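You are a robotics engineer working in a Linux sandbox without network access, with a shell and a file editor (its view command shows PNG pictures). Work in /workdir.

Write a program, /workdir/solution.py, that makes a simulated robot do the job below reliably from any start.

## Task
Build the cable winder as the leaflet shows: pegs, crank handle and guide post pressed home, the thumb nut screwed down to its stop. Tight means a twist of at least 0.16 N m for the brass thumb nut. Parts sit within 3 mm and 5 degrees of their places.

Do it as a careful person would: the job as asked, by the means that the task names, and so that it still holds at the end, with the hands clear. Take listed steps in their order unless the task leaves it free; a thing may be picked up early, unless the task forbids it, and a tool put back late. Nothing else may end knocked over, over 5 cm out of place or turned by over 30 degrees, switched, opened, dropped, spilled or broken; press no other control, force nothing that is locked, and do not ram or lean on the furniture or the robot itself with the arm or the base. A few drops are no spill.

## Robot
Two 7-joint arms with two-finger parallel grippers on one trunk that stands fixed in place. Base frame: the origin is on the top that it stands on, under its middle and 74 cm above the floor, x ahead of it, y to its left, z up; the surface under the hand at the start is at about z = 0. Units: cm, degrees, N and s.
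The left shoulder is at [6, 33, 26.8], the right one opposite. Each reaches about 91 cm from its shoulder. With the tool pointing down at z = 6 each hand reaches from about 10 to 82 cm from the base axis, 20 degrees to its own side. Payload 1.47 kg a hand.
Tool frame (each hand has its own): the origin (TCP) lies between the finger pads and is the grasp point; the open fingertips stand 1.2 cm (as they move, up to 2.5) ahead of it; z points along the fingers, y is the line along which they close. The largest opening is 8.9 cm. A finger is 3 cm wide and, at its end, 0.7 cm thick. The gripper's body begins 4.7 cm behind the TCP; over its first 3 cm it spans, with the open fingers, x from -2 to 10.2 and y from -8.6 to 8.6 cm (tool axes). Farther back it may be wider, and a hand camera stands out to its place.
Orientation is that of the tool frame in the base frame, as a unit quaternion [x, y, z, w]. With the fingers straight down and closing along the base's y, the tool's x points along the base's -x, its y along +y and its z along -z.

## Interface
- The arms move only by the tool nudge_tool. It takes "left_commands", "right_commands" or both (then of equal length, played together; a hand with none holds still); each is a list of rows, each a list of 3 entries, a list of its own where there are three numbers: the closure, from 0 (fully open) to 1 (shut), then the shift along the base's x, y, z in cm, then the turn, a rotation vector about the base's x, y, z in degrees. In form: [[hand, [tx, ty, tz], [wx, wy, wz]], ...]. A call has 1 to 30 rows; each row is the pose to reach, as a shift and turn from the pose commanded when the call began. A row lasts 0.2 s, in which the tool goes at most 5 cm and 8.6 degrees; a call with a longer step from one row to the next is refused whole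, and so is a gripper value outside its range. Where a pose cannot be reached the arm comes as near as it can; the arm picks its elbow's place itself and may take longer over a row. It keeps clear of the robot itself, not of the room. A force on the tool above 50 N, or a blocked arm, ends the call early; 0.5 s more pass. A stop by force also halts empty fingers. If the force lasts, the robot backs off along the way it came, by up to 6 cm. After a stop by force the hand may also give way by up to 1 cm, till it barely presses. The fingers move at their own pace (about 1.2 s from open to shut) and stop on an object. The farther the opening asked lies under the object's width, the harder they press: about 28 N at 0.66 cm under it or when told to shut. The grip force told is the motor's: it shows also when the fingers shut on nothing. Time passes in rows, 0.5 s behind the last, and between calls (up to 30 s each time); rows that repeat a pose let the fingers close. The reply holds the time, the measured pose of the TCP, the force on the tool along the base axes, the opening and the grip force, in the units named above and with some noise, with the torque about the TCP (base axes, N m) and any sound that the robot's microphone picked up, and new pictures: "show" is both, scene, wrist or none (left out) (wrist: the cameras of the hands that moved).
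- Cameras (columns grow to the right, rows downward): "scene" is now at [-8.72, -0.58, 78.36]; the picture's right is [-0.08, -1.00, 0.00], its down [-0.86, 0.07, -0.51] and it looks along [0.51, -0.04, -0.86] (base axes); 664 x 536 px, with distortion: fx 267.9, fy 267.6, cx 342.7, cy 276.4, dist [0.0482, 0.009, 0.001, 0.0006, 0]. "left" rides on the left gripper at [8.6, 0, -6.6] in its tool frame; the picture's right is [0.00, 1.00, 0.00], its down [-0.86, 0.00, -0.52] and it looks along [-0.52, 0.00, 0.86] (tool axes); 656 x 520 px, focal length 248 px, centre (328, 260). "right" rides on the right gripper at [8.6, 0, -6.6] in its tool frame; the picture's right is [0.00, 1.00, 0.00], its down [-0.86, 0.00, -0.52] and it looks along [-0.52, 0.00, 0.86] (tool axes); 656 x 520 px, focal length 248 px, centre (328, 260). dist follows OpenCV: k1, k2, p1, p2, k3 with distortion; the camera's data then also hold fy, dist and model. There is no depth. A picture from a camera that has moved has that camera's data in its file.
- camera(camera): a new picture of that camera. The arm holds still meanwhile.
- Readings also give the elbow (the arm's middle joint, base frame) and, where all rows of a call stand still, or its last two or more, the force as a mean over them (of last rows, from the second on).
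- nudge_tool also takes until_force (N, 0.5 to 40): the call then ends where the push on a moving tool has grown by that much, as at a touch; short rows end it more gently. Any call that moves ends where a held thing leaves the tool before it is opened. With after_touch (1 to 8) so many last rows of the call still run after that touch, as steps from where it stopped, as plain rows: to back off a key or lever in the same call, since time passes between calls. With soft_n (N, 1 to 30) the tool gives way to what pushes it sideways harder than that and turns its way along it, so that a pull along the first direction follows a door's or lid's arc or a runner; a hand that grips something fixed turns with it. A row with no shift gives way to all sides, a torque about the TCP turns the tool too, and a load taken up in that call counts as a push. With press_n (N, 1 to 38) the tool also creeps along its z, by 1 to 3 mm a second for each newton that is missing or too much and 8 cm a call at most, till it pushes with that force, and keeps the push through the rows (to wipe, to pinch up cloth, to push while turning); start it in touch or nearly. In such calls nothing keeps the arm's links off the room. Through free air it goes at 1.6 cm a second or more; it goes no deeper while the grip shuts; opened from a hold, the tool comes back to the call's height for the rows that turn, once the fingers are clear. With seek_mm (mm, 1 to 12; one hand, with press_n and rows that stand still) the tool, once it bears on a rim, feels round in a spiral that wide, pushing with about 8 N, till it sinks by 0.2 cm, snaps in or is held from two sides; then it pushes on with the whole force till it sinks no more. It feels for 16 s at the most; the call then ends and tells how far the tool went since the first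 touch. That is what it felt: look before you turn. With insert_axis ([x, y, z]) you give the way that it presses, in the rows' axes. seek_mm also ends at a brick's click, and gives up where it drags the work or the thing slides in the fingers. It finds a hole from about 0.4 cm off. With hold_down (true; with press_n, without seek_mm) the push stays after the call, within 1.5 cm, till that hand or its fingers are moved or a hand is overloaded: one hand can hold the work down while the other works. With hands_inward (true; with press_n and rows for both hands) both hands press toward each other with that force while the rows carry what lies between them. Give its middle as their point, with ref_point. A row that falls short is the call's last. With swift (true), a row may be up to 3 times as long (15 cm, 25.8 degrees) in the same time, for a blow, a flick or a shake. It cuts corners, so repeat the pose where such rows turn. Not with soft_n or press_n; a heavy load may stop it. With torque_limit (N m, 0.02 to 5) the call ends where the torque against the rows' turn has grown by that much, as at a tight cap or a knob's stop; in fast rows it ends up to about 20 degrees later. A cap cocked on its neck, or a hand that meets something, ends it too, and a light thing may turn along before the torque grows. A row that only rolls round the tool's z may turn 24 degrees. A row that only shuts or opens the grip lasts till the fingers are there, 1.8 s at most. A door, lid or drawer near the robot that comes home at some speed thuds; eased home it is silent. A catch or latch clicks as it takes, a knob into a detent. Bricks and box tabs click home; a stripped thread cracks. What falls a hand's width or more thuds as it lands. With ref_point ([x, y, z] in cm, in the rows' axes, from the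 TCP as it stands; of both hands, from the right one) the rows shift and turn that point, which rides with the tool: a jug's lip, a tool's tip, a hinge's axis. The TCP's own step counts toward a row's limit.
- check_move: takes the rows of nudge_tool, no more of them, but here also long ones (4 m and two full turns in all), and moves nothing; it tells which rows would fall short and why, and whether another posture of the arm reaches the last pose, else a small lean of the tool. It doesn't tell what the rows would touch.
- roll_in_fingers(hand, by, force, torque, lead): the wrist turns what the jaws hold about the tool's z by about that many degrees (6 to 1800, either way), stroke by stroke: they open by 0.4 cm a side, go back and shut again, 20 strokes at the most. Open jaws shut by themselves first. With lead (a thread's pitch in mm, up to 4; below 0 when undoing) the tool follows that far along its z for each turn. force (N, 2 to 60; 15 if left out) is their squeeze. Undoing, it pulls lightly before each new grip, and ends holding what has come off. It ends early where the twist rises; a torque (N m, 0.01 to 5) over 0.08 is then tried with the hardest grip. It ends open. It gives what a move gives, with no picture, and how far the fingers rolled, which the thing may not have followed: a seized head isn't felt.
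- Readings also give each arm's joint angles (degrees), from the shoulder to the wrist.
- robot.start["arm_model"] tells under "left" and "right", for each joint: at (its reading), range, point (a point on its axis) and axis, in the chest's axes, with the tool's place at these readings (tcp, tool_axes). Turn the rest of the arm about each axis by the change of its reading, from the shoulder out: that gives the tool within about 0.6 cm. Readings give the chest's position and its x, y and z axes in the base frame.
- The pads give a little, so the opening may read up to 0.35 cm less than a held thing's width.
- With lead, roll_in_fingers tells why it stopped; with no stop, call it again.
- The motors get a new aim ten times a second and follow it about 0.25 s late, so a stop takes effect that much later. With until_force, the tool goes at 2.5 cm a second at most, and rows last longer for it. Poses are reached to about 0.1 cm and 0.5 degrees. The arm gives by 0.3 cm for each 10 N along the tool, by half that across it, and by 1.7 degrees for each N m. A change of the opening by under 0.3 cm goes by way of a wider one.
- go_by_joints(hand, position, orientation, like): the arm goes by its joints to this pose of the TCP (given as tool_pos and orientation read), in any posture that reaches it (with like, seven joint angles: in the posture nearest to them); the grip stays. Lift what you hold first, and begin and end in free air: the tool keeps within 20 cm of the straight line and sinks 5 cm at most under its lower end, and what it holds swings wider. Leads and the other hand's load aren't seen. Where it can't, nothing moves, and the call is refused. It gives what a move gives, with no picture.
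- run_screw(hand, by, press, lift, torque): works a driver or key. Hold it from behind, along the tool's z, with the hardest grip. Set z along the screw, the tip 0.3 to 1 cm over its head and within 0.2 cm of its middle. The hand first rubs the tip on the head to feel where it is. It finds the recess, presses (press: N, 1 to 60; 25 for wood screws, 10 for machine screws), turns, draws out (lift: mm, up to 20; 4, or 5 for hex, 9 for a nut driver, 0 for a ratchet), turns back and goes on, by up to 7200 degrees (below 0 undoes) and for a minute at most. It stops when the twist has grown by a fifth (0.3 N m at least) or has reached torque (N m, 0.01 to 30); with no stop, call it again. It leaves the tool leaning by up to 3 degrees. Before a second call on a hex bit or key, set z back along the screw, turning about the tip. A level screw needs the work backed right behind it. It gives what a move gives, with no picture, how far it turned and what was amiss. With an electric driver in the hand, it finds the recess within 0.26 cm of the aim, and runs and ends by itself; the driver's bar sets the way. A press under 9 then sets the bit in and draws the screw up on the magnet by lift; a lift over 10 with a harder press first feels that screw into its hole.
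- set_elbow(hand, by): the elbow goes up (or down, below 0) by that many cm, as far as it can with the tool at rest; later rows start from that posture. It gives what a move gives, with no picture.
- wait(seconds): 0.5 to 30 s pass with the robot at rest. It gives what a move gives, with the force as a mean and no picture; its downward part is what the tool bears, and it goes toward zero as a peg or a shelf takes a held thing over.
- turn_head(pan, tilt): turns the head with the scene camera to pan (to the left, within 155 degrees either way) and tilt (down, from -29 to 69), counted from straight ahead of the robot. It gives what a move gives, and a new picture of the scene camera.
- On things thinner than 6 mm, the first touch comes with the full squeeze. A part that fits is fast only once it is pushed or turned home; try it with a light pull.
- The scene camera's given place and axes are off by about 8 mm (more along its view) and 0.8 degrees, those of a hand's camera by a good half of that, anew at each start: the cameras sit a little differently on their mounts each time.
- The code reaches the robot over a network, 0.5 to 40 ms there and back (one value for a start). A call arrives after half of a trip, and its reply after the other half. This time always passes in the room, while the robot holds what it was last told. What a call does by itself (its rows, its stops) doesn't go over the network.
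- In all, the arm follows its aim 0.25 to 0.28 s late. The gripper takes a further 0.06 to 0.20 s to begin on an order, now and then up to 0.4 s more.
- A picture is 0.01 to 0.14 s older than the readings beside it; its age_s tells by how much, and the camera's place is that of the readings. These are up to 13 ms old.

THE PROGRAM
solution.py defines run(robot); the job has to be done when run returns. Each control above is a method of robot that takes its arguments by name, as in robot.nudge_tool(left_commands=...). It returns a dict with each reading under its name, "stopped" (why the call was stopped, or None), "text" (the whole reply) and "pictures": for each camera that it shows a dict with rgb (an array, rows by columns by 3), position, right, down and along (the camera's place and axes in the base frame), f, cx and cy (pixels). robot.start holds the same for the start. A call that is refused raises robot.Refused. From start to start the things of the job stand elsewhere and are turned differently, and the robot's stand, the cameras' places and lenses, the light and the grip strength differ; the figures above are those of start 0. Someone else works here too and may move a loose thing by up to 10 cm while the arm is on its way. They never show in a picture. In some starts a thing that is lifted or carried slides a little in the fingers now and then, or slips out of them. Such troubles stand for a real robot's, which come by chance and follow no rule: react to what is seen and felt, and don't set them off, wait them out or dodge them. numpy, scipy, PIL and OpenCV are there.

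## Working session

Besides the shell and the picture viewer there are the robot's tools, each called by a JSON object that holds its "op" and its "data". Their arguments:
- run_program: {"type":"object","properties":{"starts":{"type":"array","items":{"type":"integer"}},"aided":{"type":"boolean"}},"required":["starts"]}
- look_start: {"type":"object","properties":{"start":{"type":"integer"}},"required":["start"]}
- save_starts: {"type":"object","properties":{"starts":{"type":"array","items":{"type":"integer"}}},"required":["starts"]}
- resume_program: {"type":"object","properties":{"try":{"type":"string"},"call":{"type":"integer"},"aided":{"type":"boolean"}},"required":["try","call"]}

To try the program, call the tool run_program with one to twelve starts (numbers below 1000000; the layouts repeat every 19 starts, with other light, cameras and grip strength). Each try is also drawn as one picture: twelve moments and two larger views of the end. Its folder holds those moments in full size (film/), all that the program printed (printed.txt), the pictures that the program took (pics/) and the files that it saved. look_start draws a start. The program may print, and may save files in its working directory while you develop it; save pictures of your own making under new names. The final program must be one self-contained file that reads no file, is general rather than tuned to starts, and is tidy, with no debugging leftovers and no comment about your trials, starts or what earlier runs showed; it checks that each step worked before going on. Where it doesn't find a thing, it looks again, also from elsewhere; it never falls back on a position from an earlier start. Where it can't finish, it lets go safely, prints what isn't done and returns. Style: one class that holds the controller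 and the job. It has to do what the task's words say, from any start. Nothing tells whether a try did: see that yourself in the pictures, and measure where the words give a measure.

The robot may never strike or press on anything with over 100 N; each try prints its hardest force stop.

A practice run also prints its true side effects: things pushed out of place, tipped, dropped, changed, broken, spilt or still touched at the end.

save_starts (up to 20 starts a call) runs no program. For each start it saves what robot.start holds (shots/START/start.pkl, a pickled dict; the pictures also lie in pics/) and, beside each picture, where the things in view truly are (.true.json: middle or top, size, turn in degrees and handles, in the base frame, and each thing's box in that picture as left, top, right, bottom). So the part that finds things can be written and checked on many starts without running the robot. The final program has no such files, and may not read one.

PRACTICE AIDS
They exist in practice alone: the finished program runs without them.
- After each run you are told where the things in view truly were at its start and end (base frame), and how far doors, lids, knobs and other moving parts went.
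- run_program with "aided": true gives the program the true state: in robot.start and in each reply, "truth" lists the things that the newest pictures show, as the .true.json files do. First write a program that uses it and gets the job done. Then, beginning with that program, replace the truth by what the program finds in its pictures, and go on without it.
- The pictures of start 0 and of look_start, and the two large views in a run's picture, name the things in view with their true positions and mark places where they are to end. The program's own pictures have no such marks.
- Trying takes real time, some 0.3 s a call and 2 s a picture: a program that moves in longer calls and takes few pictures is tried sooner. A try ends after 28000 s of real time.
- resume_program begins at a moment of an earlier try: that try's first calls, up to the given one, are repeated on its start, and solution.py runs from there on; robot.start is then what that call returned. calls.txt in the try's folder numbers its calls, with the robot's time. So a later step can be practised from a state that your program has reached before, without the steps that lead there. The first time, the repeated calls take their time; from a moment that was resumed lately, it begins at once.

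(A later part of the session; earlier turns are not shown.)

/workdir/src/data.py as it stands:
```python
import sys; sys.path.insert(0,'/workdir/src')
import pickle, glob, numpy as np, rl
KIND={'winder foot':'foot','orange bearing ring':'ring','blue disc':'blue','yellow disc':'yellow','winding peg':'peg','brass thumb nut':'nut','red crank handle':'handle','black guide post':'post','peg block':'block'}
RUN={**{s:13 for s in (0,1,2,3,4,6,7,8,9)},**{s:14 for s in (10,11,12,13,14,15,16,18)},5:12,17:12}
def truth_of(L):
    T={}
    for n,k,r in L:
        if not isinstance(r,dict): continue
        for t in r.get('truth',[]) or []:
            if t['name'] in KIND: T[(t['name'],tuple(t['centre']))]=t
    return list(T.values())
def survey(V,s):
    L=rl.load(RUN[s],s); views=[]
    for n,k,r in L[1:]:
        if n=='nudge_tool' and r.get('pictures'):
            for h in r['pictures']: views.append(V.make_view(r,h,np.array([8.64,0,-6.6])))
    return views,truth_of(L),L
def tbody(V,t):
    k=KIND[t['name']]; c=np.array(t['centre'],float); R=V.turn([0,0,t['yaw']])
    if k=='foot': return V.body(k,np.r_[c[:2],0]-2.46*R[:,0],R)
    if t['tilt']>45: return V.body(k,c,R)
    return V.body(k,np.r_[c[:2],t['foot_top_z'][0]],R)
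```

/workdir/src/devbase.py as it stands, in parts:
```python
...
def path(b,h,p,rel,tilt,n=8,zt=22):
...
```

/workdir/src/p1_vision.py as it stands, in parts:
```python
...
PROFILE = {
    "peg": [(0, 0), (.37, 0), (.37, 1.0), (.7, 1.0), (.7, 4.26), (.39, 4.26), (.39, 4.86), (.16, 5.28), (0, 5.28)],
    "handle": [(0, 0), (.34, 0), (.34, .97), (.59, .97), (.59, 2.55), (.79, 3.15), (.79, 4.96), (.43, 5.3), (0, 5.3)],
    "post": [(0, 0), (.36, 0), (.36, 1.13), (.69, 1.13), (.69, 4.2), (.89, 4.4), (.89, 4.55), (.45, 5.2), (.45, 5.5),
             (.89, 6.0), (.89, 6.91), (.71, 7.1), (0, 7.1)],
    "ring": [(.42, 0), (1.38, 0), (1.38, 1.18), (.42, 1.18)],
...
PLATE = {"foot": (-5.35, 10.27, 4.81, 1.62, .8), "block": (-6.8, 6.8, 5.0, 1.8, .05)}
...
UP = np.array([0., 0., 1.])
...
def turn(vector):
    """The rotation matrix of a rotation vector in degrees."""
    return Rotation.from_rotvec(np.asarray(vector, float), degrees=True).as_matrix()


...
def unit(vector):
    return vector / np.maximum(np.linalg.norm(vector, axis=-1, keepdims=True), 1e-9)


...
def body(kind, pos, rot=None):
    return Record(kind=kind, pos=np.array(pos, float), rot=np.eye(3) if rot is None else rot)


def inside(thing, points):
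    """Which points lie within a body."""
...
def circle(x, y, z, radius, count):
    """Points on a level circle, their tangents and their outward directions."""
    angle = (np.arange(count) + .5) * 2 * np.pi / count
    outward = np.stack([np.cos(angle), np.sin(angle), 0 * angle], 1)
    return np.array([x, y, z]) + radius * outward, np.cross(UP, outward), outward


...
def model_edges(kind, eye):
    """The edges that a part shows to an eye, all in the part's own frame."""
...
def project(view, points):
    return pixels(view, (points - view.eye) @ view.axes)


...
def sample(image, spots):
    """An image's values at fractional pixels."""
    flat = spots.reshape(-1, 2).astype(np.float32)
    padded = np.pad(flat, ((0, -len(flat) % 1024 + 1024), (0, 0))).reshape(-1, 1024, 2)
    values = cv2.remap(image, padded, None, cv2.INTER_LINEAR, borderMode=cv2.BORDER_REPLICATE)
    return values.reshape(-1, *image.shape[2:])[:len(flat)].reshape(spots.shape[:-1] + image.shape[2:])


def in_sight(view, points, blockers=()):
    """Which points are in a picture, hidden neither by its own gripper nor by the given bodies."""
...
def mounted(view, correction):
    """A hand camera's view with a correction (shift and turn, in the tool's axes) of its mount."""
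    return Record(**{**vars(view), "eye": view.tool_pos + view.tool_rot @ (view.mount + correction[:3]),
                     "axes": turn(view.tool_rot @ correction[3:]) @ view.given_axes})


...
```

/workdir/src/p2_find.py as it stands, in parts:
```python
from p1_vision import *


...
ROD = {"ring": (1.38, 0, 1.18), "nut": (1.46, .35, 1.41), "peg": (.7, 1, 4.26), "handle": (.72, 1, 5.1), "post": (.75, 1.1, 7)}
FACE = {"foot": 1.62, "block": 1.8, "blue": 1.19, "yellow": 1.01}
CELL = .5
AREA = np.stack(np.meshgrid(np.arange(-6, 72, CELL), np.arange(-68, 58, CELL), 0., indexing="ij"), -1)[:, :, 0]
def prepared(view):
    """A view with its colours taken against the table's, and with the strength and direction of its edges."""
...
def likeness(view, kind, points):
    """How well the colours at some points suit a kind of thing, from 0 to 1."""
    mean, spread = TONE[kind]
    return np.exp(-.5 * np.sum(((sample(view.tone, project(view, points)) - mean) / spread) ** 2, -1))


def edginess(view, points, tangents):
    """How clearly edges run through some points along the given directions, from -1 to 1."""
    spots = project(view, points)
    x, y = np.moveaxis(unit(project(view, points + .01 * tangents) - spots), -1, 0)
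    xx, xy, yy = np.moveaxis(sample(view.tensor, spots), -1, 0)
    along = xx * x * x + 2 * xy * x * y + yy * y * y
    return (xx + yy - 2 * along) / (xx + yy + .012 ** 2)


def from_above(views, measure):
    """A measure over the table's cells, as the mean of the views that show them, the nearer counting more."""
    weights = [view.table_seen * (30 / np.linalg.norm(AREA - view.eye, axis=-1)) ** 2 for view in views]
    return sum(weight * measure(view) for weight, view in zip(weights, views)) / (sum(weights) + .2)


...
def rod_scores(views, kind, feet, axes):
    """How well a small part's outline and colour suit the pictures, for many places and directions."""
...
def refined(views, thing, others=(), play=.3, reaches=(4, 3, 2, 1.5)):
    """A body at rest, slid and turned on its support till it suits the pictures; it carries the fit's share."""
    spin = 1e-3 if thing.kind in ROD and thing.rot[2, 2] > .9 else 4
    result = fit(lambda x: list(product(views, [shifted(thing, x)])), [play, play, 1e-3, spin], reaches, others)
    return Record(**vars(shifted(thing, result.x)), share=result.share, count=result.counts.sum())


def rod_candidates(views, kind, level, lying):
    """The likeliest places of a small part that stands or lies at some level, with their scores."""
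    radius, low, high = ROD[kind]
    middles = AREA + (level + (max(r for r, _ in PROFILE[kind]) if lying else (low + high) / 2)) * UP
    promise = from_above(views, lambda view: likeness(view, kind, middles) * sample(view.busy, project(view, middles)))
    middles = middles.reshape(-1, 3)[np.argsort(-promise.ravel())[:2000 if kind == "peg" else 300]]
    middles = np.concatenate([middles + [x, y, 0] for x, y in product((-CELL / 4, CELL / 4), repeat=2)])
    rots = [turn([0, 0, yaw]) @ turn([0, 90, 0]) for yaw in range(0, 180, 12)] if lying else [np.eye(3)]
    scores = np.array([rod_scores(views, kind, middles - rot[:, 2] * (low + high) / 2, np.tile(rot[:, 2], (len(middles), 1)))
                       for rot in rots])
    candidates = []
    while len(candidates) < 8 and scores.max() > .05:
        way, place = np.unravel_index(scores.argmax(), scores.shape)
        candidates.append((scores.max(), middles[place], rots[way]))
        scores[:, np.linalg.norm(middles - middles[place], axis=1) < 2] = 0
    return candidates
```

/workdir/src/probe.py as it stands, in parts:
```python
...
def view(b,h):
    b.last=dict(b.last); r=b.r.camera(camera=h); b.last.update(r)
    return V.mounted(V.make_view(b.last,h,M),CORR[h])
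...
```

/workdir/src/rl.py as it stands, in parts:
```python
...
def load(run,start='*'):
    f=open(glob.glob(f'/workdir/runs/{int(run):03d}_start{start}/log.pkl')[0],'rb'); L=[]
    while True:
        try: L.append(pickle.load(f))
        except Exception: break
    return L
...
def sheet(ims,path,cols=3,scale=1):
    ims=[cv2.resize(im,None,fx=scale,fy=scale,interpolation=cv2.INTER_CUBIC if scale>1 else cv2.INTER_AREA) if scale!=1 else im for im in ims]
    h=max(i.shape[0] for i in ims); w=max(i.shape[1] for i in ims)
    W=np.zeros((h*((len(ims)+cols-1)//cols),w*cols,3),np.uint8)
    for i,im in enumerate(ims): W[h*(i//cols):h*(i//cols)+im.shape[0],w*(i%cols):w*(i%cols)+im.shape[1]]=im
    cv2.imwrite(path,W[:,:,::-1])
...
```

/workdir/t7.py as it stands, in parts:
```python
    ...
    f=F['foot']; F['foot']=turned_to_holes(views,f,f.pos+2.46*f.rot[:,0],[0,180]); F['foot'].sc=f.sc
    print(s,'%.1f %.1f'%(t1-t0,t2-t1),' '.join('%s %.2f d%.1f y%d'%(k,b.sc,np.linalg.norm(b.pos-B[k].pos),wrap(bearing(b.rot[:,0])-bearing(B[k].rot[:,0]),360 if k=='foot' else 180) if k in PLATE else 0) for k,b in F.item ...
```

View /workdir/v/a.png

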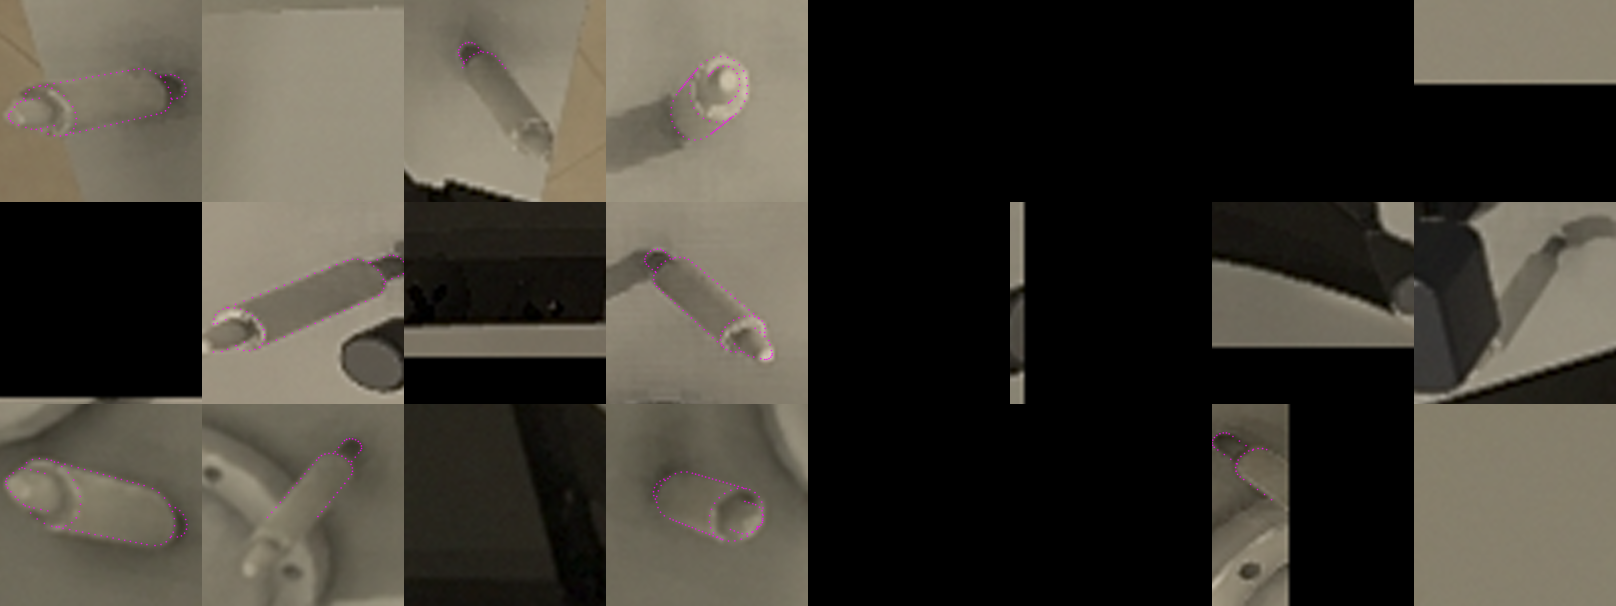

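```bash
cd /workdir; python3 - <<'EOF'
s=open('src/p2_find.py').read()
s=s[:s.index('def rod_candidates')]
s=s.replace(".012 ** 2",".008 ** 2")
s=s.replace("""    return sum(weight * measure(view) for weight, view in zip(weights, views)) / (sum(weights) + .2)""",
"""    return sum(weight * measure(view) for weight, view in zip(weights, views)) / (sum(weights) + .05)""")
s+='''def disc(radius):
    size = 2 * round(radius / CELL) + 1
    return cv2.getStructuringElement(cv2.MORPH_ELLIPSE, (size, size))


def footprint(thing):
    """The table's cells under a plate or a disc."""
    return inside(thing, AREA + (thing.pos[2] + .5) * UP)


def table_maps(views, flats):
    """The cells of the open table, with all that is small on it, and those cells of it that look bare."""
    calm = from_above(views, lambda view: (likeness(view, "table", AREA) > .1) * (sample(view.busy, project(view, AREA)) < .3))
    covered = cv2.dilate(np.any([footprint(flat) for flat in flats], 0).astype(np.uint8), disc(1.5))
    _, labels = cv2.connectedComponents(cv2.morphologyEx((calm > .5) | covered, cv2.MORPH_OPEN, disc(1.5)), connectivity=4)
    table = np.isin(labels, labels[(covered > 0) & (labels > 0)])
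    table = cv2.dilate(binary_fill_holes(cv2.morphologyEx(table.astype(np.uint8), cv2.MORPH_CLOSE, disc(3))).astype(np.uint8), disc(1.5)) > 0
    return table, table & (from_above(views, lambda view: likeness(view, "table", AREA) ** .5) > .3)


def find_rods(views, kind, wanted, cells, level, lying, others):
    """Up to a wanted number of small parts of a kind that stand or lie at a level over some cells."""
    radius, low, high = ROD[kind]
    middles = AREA + (level + (max(r for r, _ in PROFILE[kind]) if lying else (low + high) / 2)) * UP
    promise = from_above(views, lambda view: likeness(view, kind, middles) * sample(view.busy, project(view, middles)))
    middles = middles[cells][np.argsort(-promise[cells])[:500 if kind != "peg" else 1000 if lying else 4000]]
    middles = np.concatenate([middles + [x, y, 0] for x, y in product((-CELL / 4, CELL / 4), repeat=2)])
    rots = [turn([0, 0, yaw]) @ turn([0, 90, 0]) for yaw in range(0, 180, 12)] if lying else [np.eye(3)]
    scores = np.array([rod_scores(views, kind, middles - rot[:, 2] * (low + high) / 2, np.tile(rot[:, 2], (len(middles), 1)))
                       for rot in rots])
    found = []
    for _ in range(6 * wanted + 8):
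        for other in [*others, *found]:
            if other.kind in ROD:
                scores[:, np.linalg.norm(middles - centre(other), axis=1) < 1.3] = 0
        if len(found) == wanted or scores.max() < .05:
            break
        way, place = np.unravel_index(scores.argmax(), scores.shape)
        scores[max(way - 1, 0):way + 2, np.linalg.norm(middles - middles[place], axis=1) < .7] = 0
        ways = [rots[way], turn(180 * UP) @ rots[way]][:1 + lying]
        best = max((refined(views, body(kind, middles[place] - rot[:, 2] * (low + high) / 2, rot), [*others, *found]) for rot in ways),
                   key=lambda part: part.share)
        LOG.append((kind, level, lying, best))
        if best.share > .6 and best.count > 40:
            found.append(best)
    return found


def centre(part):
    return part.pos + part.rot[:, 2] * sum(ROD[part.kind][1:]) / 2
LOG = []
'''
s=s.replace("from p1_vision import *","from p1_vision import *\nfrom scipy.ndimage import binary_fill_holes, distance_transform_edt")
open('src/p2_find.py','w').write(s)
EOF
cat > t13.py <<'EOF'
import sys,time,pickle; sys.path.insert(0,'/workdir/src')
from data import *
import p2_find as V, cv2
from p2_find import *
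CAL=pickle.load(open('v/cal.pkl','rb'))
ims=[];KIT={}
for s in range(19):
    views,T,L=survey(V,s); t0=time.time()
    c,F=CAL[s]
    cv=[prepared(mounted(v,c[v.hand])) for v in views]
    TB=[tbody(V,t) for t in T]
    table,bare=table_maps(cv,F)
    rgb=np.dstack([from_above(cv,lambda v:sample(v.image[...,i].copy(),project(v,AREA))) for i in range(3)])*1.5
    rgb[~table]*=[1,.55,.55]; rgb[table&~bare]*=[.5,.5,1]
    ims.append(np.clip(rgb,0,255)[::-1,::-1].astype(np.uint8))
    parts=[]; LOG.clear()
    blk=footprint(F[1])
    for cells,level,lying in ((table,0,False),(table,0,True),(blk,.85,False),(blk,1.8,False),(blk,1.8,True)):
        for k in ('post','handle','ring','nut','peg'):
            w=(4 if k=='peg' else 1)-sum(p.kind==k for p in parts)
            if w and not(lying and k in('ring','nut')): parts+=find_rods(cv,k,w,cells,level,lying,F+parts)
    KIT[s]=(F,parts,table,bare)
    d=[min(np.linalg.norm((p.pos+p.rot[:,2]*PROFILE[p.kind][-1][1]/2*(p.rot[2,2]<.5)-t.pos)) for t in TB if t.kind==p.kind) for p in parts]
    rej=[(round(float(b.share),2),k,l,ly,np.round(b.pos[:2]).tolist()) for k,l,ly,b in LOG if not any(b is p for p in parts)]
    print(s,len(parts),'maxd %.2f minshare %.2f'%(max(d),min(p.share for p in parts)),[(p.kind,round(p.pos[2],2)) for p in parts if p.pos[2]>.1],len(rej),max(rej,default=''),'%.1fs'%(time.time()-t0))
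rl.sheet(ims,'v/a.png',5,1.3)
pickle.dump(KIT,open('v/kit.pkl','wb'))
EOF
python3 t13.py
```

```text
0 7 maxd 0.06 minshare 0.81 [] 42 (0.56, 'nut', 0, False, [34.0, 13.0]) 6.6s
1 6 maxd 0.11 minshare 0.78 [] 122 (0.49, 'nut', 0, False, [42.0, 18.0]) 23.5s
2 7 maxd 0.08 minshare 0.78 [] 42 (0.53, 'nut', 0, False, [36.0, 22.0]) 7.4s
3 8 maxd 0.10 minshare 0.71 [('post', np.float64(0.89))] 16 (0.38, 'post', 0, False, [29.0, -26.0]) 6.1s
4 7 maxd 0.11 minshare 0.74 [] 81 (0.4, 'peg', 0, True, [28.0, 33.0]) 18.7s
5 8 maxd 0.11 minshare 0.71 [] 4 (0.32, 'peg', 0, False, [54.0, -17.0]) 3.6s
6 5 maxd 0.11 minshare 0.78 [] 115 (0.4, 'peg', 0, True, [32.0, 22.0]) 22.6s
7 7 maxd 22.13 minshare 0.61 [] 98 (0.5, 'nut', 0, False, [35.0, 20.0]) 18.9s
8 6 maxd 0.11 minshare 0.77 [] 152 (0.45, 'peg', 0, True, [23.0, 33.0]) 28.8s
9 8 maxd 0.14 minshare 0.70 [] 0  2.9s
10 5 maxd 20.54 minshare 0.60 [('handle', np.float64(0.79))] 159 (0.57, 'post', 0, True, [25.0, -26.0]) 32.1s
11 8 maxd 0.13 minshare 0.78 [] 0  2.6s
12 8 maxd 0.13 minshare 0.71 [] 0  2.6s
13 7 maxd 37.73 minshare 0.63 [('handle', np.float64(0.79))] 47 (0.43, 'nut', 0, False, [36.0, 24.0]) 7.6s
14 8 maxd 0.07 minshare 0.74 [] 0  2.7s
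15 7 maxd 0.09 minshare 0.64 [('peg', np.float64(0.7))] 91 (0.43, 'peg', 0, False, [28.0, -29.0]) 18.7s
16 5 maxd 0.05 minshare 0.74 [] 172 (0.51, 'peg', 0, True, [13.0, -31.0]) 31.0s
17 7 maxd 0.12 minshare 0.70 [('peg', np.float64(0.7))] 88 (0.48, 'peg', 0, True, [33.0, 33.0]) 18.1s
18 8 maxd 2.77 minshare 0.65 [('handle', np.float64(0.79))] 20 (0.58, 'handle', 0, True, [27.0, -24.0]) 7.1s
```

View /workdir/v/a.png

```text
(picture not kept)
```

```bash
cd /workdir; python3 - <<'EOF'
s=open('src/p2_find.py').read()
a=s.index('def disc(radius)')
s=s[:a]+'''def footprint(thing):
    """The table's cells under a plate or a disc."""
    return inside(thing, AREA + (thing.pos[2] + .5) * UP)


def centre(part):
    return part.pos + part.rot[:, 2] * sum(ROD[part.kind][1:]) / 2


def around(things, margin):
    """The table's cells within a margin of some things."""
    cells = np.zeros(AREA.shape[:2], bool)
    for thing in things:
        cells[tuple(cell_of(surface(thing)).T)] = True
    return distance_transform_edt(~cells) * CELL <= margin


def cell_of(points):
    return np.clip(np.round((points - AREA[0, 0])[..., :2] / CELL).astype(int), 0, np.array(AREA.shape[:2]) - 1)


def surface(thing):
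    """Points that cover a body closely."""
    points = []
    if thing.kind in PROFILE:
        corners = np.array(PROFILE[thing.kind], float)
        for start, end in zip(corners, corners[1:]):
            for radius, z in np.linspace(start, end, int(2 + np.linalg.norm(end - start) / .5)):
                points.append(circle(0, 0, z, radius, int(6 + 12 * radius))[0])
    if thing.kind in PLATE:
        low, high, half, top, _ = PLATE[thing.kind]
        points.append(list(product(np.linspace(low, high, 33), np.linspace(-half, half, 22), [top])))
    return thing.pos + np.concatenate(points) @ thing.rot.T


def plainness(views, known):
    """How much of each cell's neighbourhood is plain table or known things, from 0 to 1."""
    plain = from_above(views, lambda view: (likeness(view, "table", AREA) > .05) * (sample(view.busy, project(view, AREA)) < .4))
    return cv2.GaussianBlur(np.maximum(plain, around(known, 2)), (0, 0), 2 / CELL)


def clutter_heights(views, known):
    """A guess at the height of all that is neither table nor a known thing: the wider, the taller."""
    coloured = (from_above(views, lambda view: likeness(view, "table", AREA) ** .5) < .2) & ~around(known, .8)
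    wide = plainness(views, known) < .45
    return np.maximum(3 * coloured, wide * (1 + 1.4 * CELL * distance_transform_edt(binary_fill_holes(wide))) * 1)


def colour_match(views, part):
    """How well a small part's colour suits the pictures that show it."""
    radius, low, high = ROD[part.kind]
    points = part.pos + np.concatenate([circle(0, 0, z, .6 * radius, 8)[0] for z in np.linspace(low, high, 4)[1:3]]) @ part.rot.T
    matches = np.concatenate([likeness(view, part.kind, points)[in_sight(view, points)] for view in views])
    return matches.mean() if len(matches) else 0


def rod_candidates(views, kind, prior, level, lying, others):
    """Fitted places of a kind of small part that stands or lies at a level, the most promising first."""
    radius, low, high = ROD[kind]
    middles = AREA + (level + (max(r for r, _ in PROFILE[kind]) if lying else (low + high) / 2)) * UP
    promise = prior * from_above(views, lambda view: likeness(view, kind, middles) * sample(view.busy, project(view, middles)))
    cells = np.argsort(-promise.ravel())[:300 if kind != "peg" else 800 if lying else 4000]
    middles = np.concatenate([middles.reshape(-1, 3)[cells] + [x, y, 0] for x, y in product((-CELL / 4, CELL / 4), repeat=2)])
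    rots = [turn([0, 0, yaw]) @ turn([0, 90, 0]) for yaw in range(0, 180, 15)] if lying else [np.eye(3)]
    scores = np.array([rod_scores(views, kind, middles - rot[:, 2] * (low + high) / 2, np.tile(rot[:, 2], (len(middles), 1)))
                       for rot in rots]) * np.tile(prior.ravel()[cells], 4)
    for _ in range(24 if kind == "peg" else 5):
        for other in others:
            if other.kind in ROD:
                scores[:, np.linalg.norm(middles - centre(other), axis=1) < 1.3] = 0
        if scores.max() < .05:
            return
        way, place = np.unravel_index(scores.argmax(), scores.shape)
        scores[max(way - 1, 0):way + 2, np.linalg.norm(middles - middles[place], axis=1) < .7] = 0
        ways = [rots[way], turn(180 * UP) @ rots[way]][:1 + lying]
        yield max((refined(views, body(kind, middles[place] - rot[:, 2] * (low + high) / 2, rot), others) for rot in ways),
                  key=lambda part: part.share)


def find_rods(views, wanted, flats):
    """The small parts of the wanted kinds, standing or lying on the table, on a flat thing or in the block's holes."""
    tops = [(footprint(flat) * 1., flat.pos[2] + FACE[flat.kind]) for flat in flats]
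    holes = [(footprint(flat) * 1., .85) for flat in flats if flat.kind == "block"]
    table = [(plainness(views, flats) * (sum(top for top, _ in tops) == 0), 0)]
    known, missing = list(flats), list(wanted)
    for supports, lying in ((table + holes, False), (table, True), (tops, False), (tops, True)):
        for (prior, level), kind in product(supports, ROD):
            if kind in missing and not (lying and kind in ("ring", "nut")):
                for part in rod_candidates(views, kind, prior, level, lying, known):
                    LOG.append((kind, level, lying, part, colour_match(views, part)))
                    if part.share > .6 and part.count > 40 and colour_match(views, part) > .2:
                        known.append(part)
                        missing.remove(kind)
                        if kind not in missing:
                            break
    return known[len(flats):]
LOG = []
'''
open('src/p2_find.py','w').write(s)
EOF
cat > t13.py <<'EOF'
import sys,time,pickle; sys.path.insert(0,'/workdir/src')
from data import *
import p2_find as V, cv2
from p2_find import *
CAL=pickle.load(open('v/cal.pkl','rb'))
ims=[];KIT={}
for s in range(19):
    views,T,L=survey(V,s); t0=time.time()
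    c,F=CAL[s]
    cv=[prepared(mounted(v,c[v.hand])) for v in views]
    TB=[tbody(V,t) for t in T]; LOG.clear()
    parts=find_rods(cv,['ring','nut','handle','post']+['peg']*4,F)
    H=clutter_heights(cv,F+parts)
    rgb=np.dstack([from_above(cv,lambda v:sample(v.image[...,i].copy(),project(v,AREA))) for i in range(3)])*1.5
    rgb[H>0]*=[.6,.6,1.3]; rgb[H>4]*=[1.6,.9,.4]; rgb[H>10]*=.6
    ims.append(np.clip(rgb,0,255)[::-1,::-1].astype(np.uint8))
    KIT[s]=(F,parts,H)
    d=[min(np.linalg.norm((p.pos+p.rot[:,2]*PROFILE[p.kind][-1][1]/2*(p.rot[2,2]<.5)-t.pos)) for t in TB if t.kind==p.kind) for p in parts]
    rej=[(round(float(b.share),2),round(float(cm),2),k,l,ly,np.round(b.pos[:2]).tolist()) for k,l,ly,b,cm in LOG if not any(b is p for p in parts)]
    print(s,len(parts),'maxd %.2f minshare %.2f mincol %.2f'%(max(d),min(p.share for p in parts),min(colour_match(cv,p) for p in parts)),[(p.kind,round(float(p.pos[2]),2)) for p in parts if p.pos[2]>.1],len(rej),max(rej,default=''),'%.1fs'%(time.time()-t0))
rl.sheet(ims,'v/a.png',5,1.3)
pickle.dump(KIT,open('v/kit.pkl','wb'))
EOF
python3 t13.py
```

```text
0 8 maxd 0.08 minshare 0.81 mincol 0.76 [] 6 (0.56, 0.3, 'nut', 0, False, [34.0, 13.0]) 3.5s
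1 7 maxd 0.09 minshare 0.78 mincol 0.65 [] 191 (0.5, 0.24, 'nut', 0, False, [42.0, 18.0]) 46.5s
2 8 maxd 0.08 minshare 0.78 mincol 0.58 [] 5 (0.53, 0.25, 'nut', 0, False, [36.0, 22.0]) 3.4s
3 7 maxd 0.09 minshare 0.71 mincol 0.72 [] 45 (0.46, 0.23, 'nut', 0, False, [36.0, 23.0]) 15.3s
4 7 maxd 0.10 minshare 0.75 mincol 0.49 [] 197 (0.5, 0.31, 'nut', 0, False, [44.0, 13.0]) 45.1s
5 6 maxd 0.11 minshare 0.72 mincol 0.66 [] 186 (0.51, 0.36, 'nut', 0, False, [33.0, -14.0]) 38.0s
6 7 maxd 0.11 minshare 0.78 mincol 0.65 [] 206 (0.46, 0.24, 'nut', 0, False, [42.0, 24.0]) 46.7s
7 6 maxd 0.08 minshare 0.82 mincol 0.62 [] 191 (0.43, 0.28, 'nut', 0, False, [35.0, 20.0]) 40.2s
8 7 maxd 0.11 minshare 0.77 mincol 0.64 [] 194 (0.51, 0.24, 'nut', 0, False, [35.0, 23.0]) 43.8s
9 8 maxd 0.14 minshare 0.70 mincol 0.55 [] 5 (0.42, 0.25, 'nut', 0, False, [30.0, 18.0]) 3.5s
10 7 maxd 0.09 minshare 0.77 mincol 0.68 [] 198 (0.51, 0.21, 'nut', 0, False, [30.0, 15.0]) 43.0s
11 8 maxd 0.13 minshare 0.78 mincol 0.65 [] 8 (0.49, 0.27, 'nut', 0, False, [38.0, 19.0]) 3.5s
12 8 maxd 0.13 minshare 0.71 mincol 0.58 [] 21 (0.51, 0.18, 'nut', 0, False, [46.0, 19.0]) 4.6s
13 6 maxd 0.11 minshare 0.85 mincol 0.50 [] 186 (0.46, 0.26, 'nut', 0, False, [36.0, 24.0]) 42.3s
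14 8 maxd 0.07 minshare 0.74 mincol 0.59 [] 11 (0.45, 0.17, 'nut', 0, False, [45.0, 17.0]) 4.4s
15 8 maxd 0.09 minshare 0.66 mincol 0.46 [('peg', 0.7)] 49 (0.46, 0.21, 'nut', 0, False, [30.0, 21.0]) 12.3s
16 7 maxd 0.05 minshare 0.74 mincol 0.60 [] 193 (0.43, 0.34, 'nut', 0, False, [38.0, 15.0]) 50.1s
17 8 maxd 0.12 minshare 0.72 mincol 0.69 [('peg', 0.7)] 33 (0.44, 0.22, 'nut', 0, False, [36.0, 24.0]) 8.5s
18 8 maxd 0.06 minshare 0.72 mincol 0.57 [('handle', 0.85)] 14 (0.48, 0.25, 'nut', 0, False, [38.0, 12.0]) 4.6s
```

View /workdir/v/a.png

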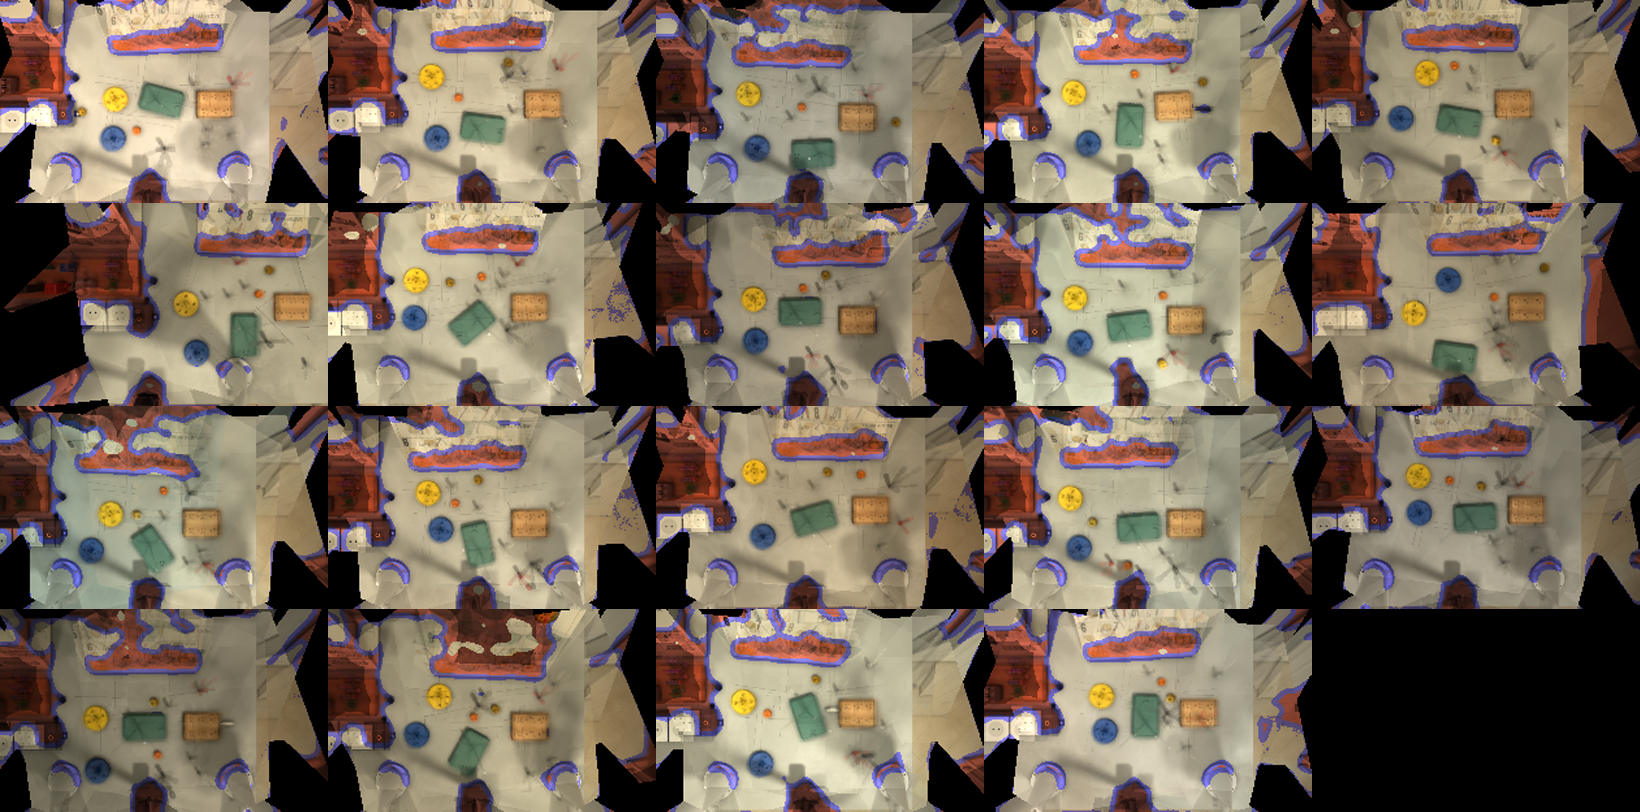

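```bash
cd /workdir; cat > t14.py <<'EOF'
import sys,time,pickle; sys.path.insert(0,'/workdir/src')
from data import *
import p2_find as V, cv2
from p2_find import *
CAL=pickle.load(open('v/cal.pkl','rb')); KIT=pickle.load(open('v/kit.pkl','rb'))
ims=[]
for s in (1,4,5,6,7,13,16,10):
    views,T,L=survey(V,s); c,F=CAL[s]
    cv=[prepared(mounted(v,c[v.hand])) for v in views]
    TB=[tbody(V,t) for t in T]; parts=KIT[s][1]
    prior=plainness(cv,F); middles=AREA+2.63*UP
    promise=prior*from_above(cv,lambda view: likeness(view,'peg',middles)*sample(view.busy,project(view,middles)))
    t0=time.time(); g=np.stack(np.meshgrid(np.arange(-2,56,.25),np.arange(-64,40,.25),0.,indexing='ij'),-1)[:,:,0]
    sc=rod_scores(cv,'peg',g.reshape(-1,3),np.tile(UP,(g.size//3,1))).reshape(g.shape[:2]); dt=time.time()-t0
    ims.append(np.dstack([np.clip(sc*500,0,255)]*3)[::-1,::-1].astype(np.uint8))
    for t in TB:
        if t.kind in ROD and min([np.linalg.norm(p.pos-t.pos) for p in parts])>.5:
            c_=tuple(cell_of(t.pos)); r=refined(cv,t,F)
            print(s,t.kind,t.pos,'prior %.2f rank %d score %.2f share %.2f n %d col %.2f'%(prior[c_],(promise>promise[c_]).sum(),rod_scores(cv,t.kind,t.pos[None],UP[None])[0],r.share,r.count,colour_match(cv,r)),'%.1f'%dt)
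rl.sheet(ims,'v/a.png',4,1)
EOF
python3 t14.py
```

```text
1 peg [ 43.1 -17.7   0. ] prior 0.42 rank 604 score 0.31 share 0.79 n 463 col 0.79 4.1
4 peg [ 23.2 -36.9   0. ] prior 0.55 rank 169 score 0.08 share 0.75 n 207 col 0.83 3.7
5 peg [ 39.1 -36.2   0. ] prior 0.53 rank 193 score 0.28 share 0.71 n 609 col 0.88 3.6
5 peg [ 35.7 -29.9   0. ] prior 0.57 rank 298 score 0.26 share 0.74 n 665 col 0.88 3.6
6 peg [43.8 -9.6  0. ] prior 0.40 rank 1086 score 0.28 share 0.82 n 466 col 0.86 3.4
7 peg [ 38.7 -13.1   0. ] prior 0.48 rank 235 score 0.28 share 0.81 n 559 col 0.79 3.4
7 peg [  2.3 -11.3   0. ] prior 0.45 rank 2018 score 0.31 share 0.75 n 211 col 0.87 3.4
13 peg [ 39.  -16.6   0. ] prior 0.47 rank 495 score 0.24 share 0.77 n 545 col 0.80 3.6
13 peg [ 8.1 -2.4  0. ] prior 0.30 rank 3864 score 0.39 share 0.85 n 528 col 0.81 3.6
16 peg [38.1 -2.2  0. ] prior 0.31 rank 5873 score 0.19 share 0.79 n 539 col 0.71 3.4
10 peg [ 44.4 -18.2   0. ] prior 0.42 rank 842 score 0.30 share 0.76 n 464 col 0.83 3.3
```

View /workdir/v/a.png

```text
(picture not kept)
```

```bash
cd /workdir; cat > t15.py <<'EOF'
import sys,time,pickle; sys.path.insert(0,'/workdir/src')
from data import *
import p2_find as V, cv2
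from p2_find import *
CAL=pickle.load(open('v/cal.pkl','rb')); KIT=pickle.load(open('v/kit.pkl','rb'))
def outlines(kind,K=32):
    out=[]
    for angle in np.arange(5,180,10):
        eye=30*turn([0,angle,0])[:,2]+[0,0,2]
        p,t,o=model_edges(kind,eye)
        path=(p+.04*o)[:,None]+unit(eye-p)[:,None]*np.arange(.08,8,.12)[:,None]
        keep=np.flatnonzero(~inside(body(kind,[0,0,0]),path).any(1))
        keep=keep[np.linspace(0,len(keep)-1,K).astype(int)]
        out.append((p[keep],t[keep]))
    return np.array(out,np.float32)
O=outlines('peg')
def score2(views,feet,axis):
    total=np.zeros(len(feet)); weights=np.full(len(feet),.7)
    for view in views:
        middle=feet+axis*2.6
        seen=in_sight(view,middle); ray=unit(view.eye-middle[seen])
        if not seen.any(): continue
        side=unit(np.cross(axis,ray)); frame=np.stack([np.cross(side,axis),side,np.tile(axis,(len(side),1))],1)
        o=O[(np.degrees(np.arccos(ray@axis))//10).astype(int)]
        e=edginess(view,feet[seen][:,None]+o[:,0]@frame,o[:,1]@frame).mean(1)
        w=(30/np.linalg.norm(middle[seen]-view.eye,axis=1))**2
        total[seen]+=w*np.maximum(e,0)*np.sqrt(likeness(view,'peg',middle[seen])); weights[seen]+=w
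    return total/weights
g=np.stack(np.meshgrid(np.arange(-2,56,.25),np.arange(-64,40,.25),0.,indexing='ij'),-1)[:,:,0]
def ranks(sc,pegs):
    pk=(sc==cv2.dilate(sc,np.ones((5,5))))&(sc>0); P=g[pk]; o=np.argsort(-sc[pk]); P=P[o]
    return sorted(int(np.argmax(np.linalg.norm(P-p.pos,axis=1)<.4)) if (np.linalg.norm(P-p.pos,axis=1)<.4).any() else 999 for p in pegs)
S={}
for s in (1,4,5,6,7,13,16,10,12,3):
    views,T,L=survey(V,s); c,F=CAL[s]
    cv=[prepared(mounted(v,c[v.hand])) for v in views]
    pegs=[b for b in (tbody(V,t) for t in T) if b.kind=='peg']
    t0=time.time(); a=rod_scores(cv,'peg',g.reshape(-1,3),np.tile(UP,(g.size//3,1))).reshape(g.shape[:2]); t1=time.time()
    b=score2(cv,g.reshape(-1,3),UP).reshape(g.shape[:2]); t2=time.time()
    dog=lambda m:m-cv2.GaussianBlur(m,(0,0),4)
    op=lambda m:m-np.max([cv2.morphologyEx(m,cv2.MORPH_OPEN,cv2.line(np.zeros((13,13),np.uint8),(6-x,6-y),(6+x,6+y),1)) for x,y in ((6,0),(6,3),(4,4),(3,6),(0,6),(-3,6),(-4,4),(-6,3))],0)
    print(s,'cyl',ranks(a,pegs),'dog',ranks(dog(a),pegs),'hat',ranks(op(a),pegs),'| full',ranks(b,pegs),'dog',ranks(dog(b),pegs),'hat',ranks(op(b),pegs),'%.1f %.1f'%(t1-t0,t2-t1),flush=True)
EOF
python3 t15.py
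```

```text
1 cyl [0, 1, 2, 3] dog [0, 1, 2, 3] hat [0, 1, 2, 3] | full [0, 1, 2, 3] dog [0, 1, 2, 3] hat [0, 1, 2, 3] 3.0 2.6
4 cyl [0, 1, 156, 999] dog [0, 1, 51, 999] hat [0, 1, 31, 999] | full [0, 1, 2, 29] dog [0, 1, 2, 5] hat [0, 1, 2, 9] 2.7 2.5
5 cyl [0, 1, 6, 999] dog [0, 1, 2, 4] hat [0, 1, 4, 999] | full [0, 1, 2, 3] dog [0, 1, 2, 3] hat [0, 1, 2, 3] 2.8 2.6
6 cyl [0, 1, 2, 4] dog [0, 1, 2, 4] hat [0, 1, 2, 5] | full [0, 1, 2, 4] dog [0, 1, 2, 4] hat [0, 1, 2, 5] 3.1 2.6
7 cyl [0, 1, 2, 4] dog [0, 1, 2, 3] hat [0, 1, 3, 7] | full [0, 1, 2, 3] dog [0, 1, 2, 3] hat [0, 1, 3, 4] 2.8 2.5
13 cyl [0, 1, 2, 4] dog [0, 1, 2, 3] hat [0, 1, 2, 4] | full [0, 1, 2, 3] dog [0, 1, 2, 3] hat [0, 1, 2, 4] 3.1 2.7
16 cyl [0, 1, 2, 19] dog [0, 1, 2, 6] hat [0, 1, 2, 6] | full [0, 1, 2, 3] dog [0, 1, 2, 3] hat [0, 1, 2, 3] 2.7 2.5
10 cyl [0, 1, 2, 5] dog [0, 1, 2, 3] hat [0, 1, 2, 3] | full [0, 1, 2, 4] dog [0, 1, 2, 3] hat [0, 1, 3, 4] 2.7 2.5
12 cyl [0, 1, 2, 13] dog [0, 1, 2, 15] hat [0, 1, 2, 14] | full [0, 1, 2, 4] dog [0, 1, 2, 4] hat [0, 1, 2, 4] 2.8 2.7
3 cyl [0, 1, 2, 7] dog [0, 1, 2, 4] hat [0, 1, 3, 4] | full [0, 1, 2, 3] dog [0, 1, 2, 3] hat [0, 1, 2, 3] 2.9 2.8
```

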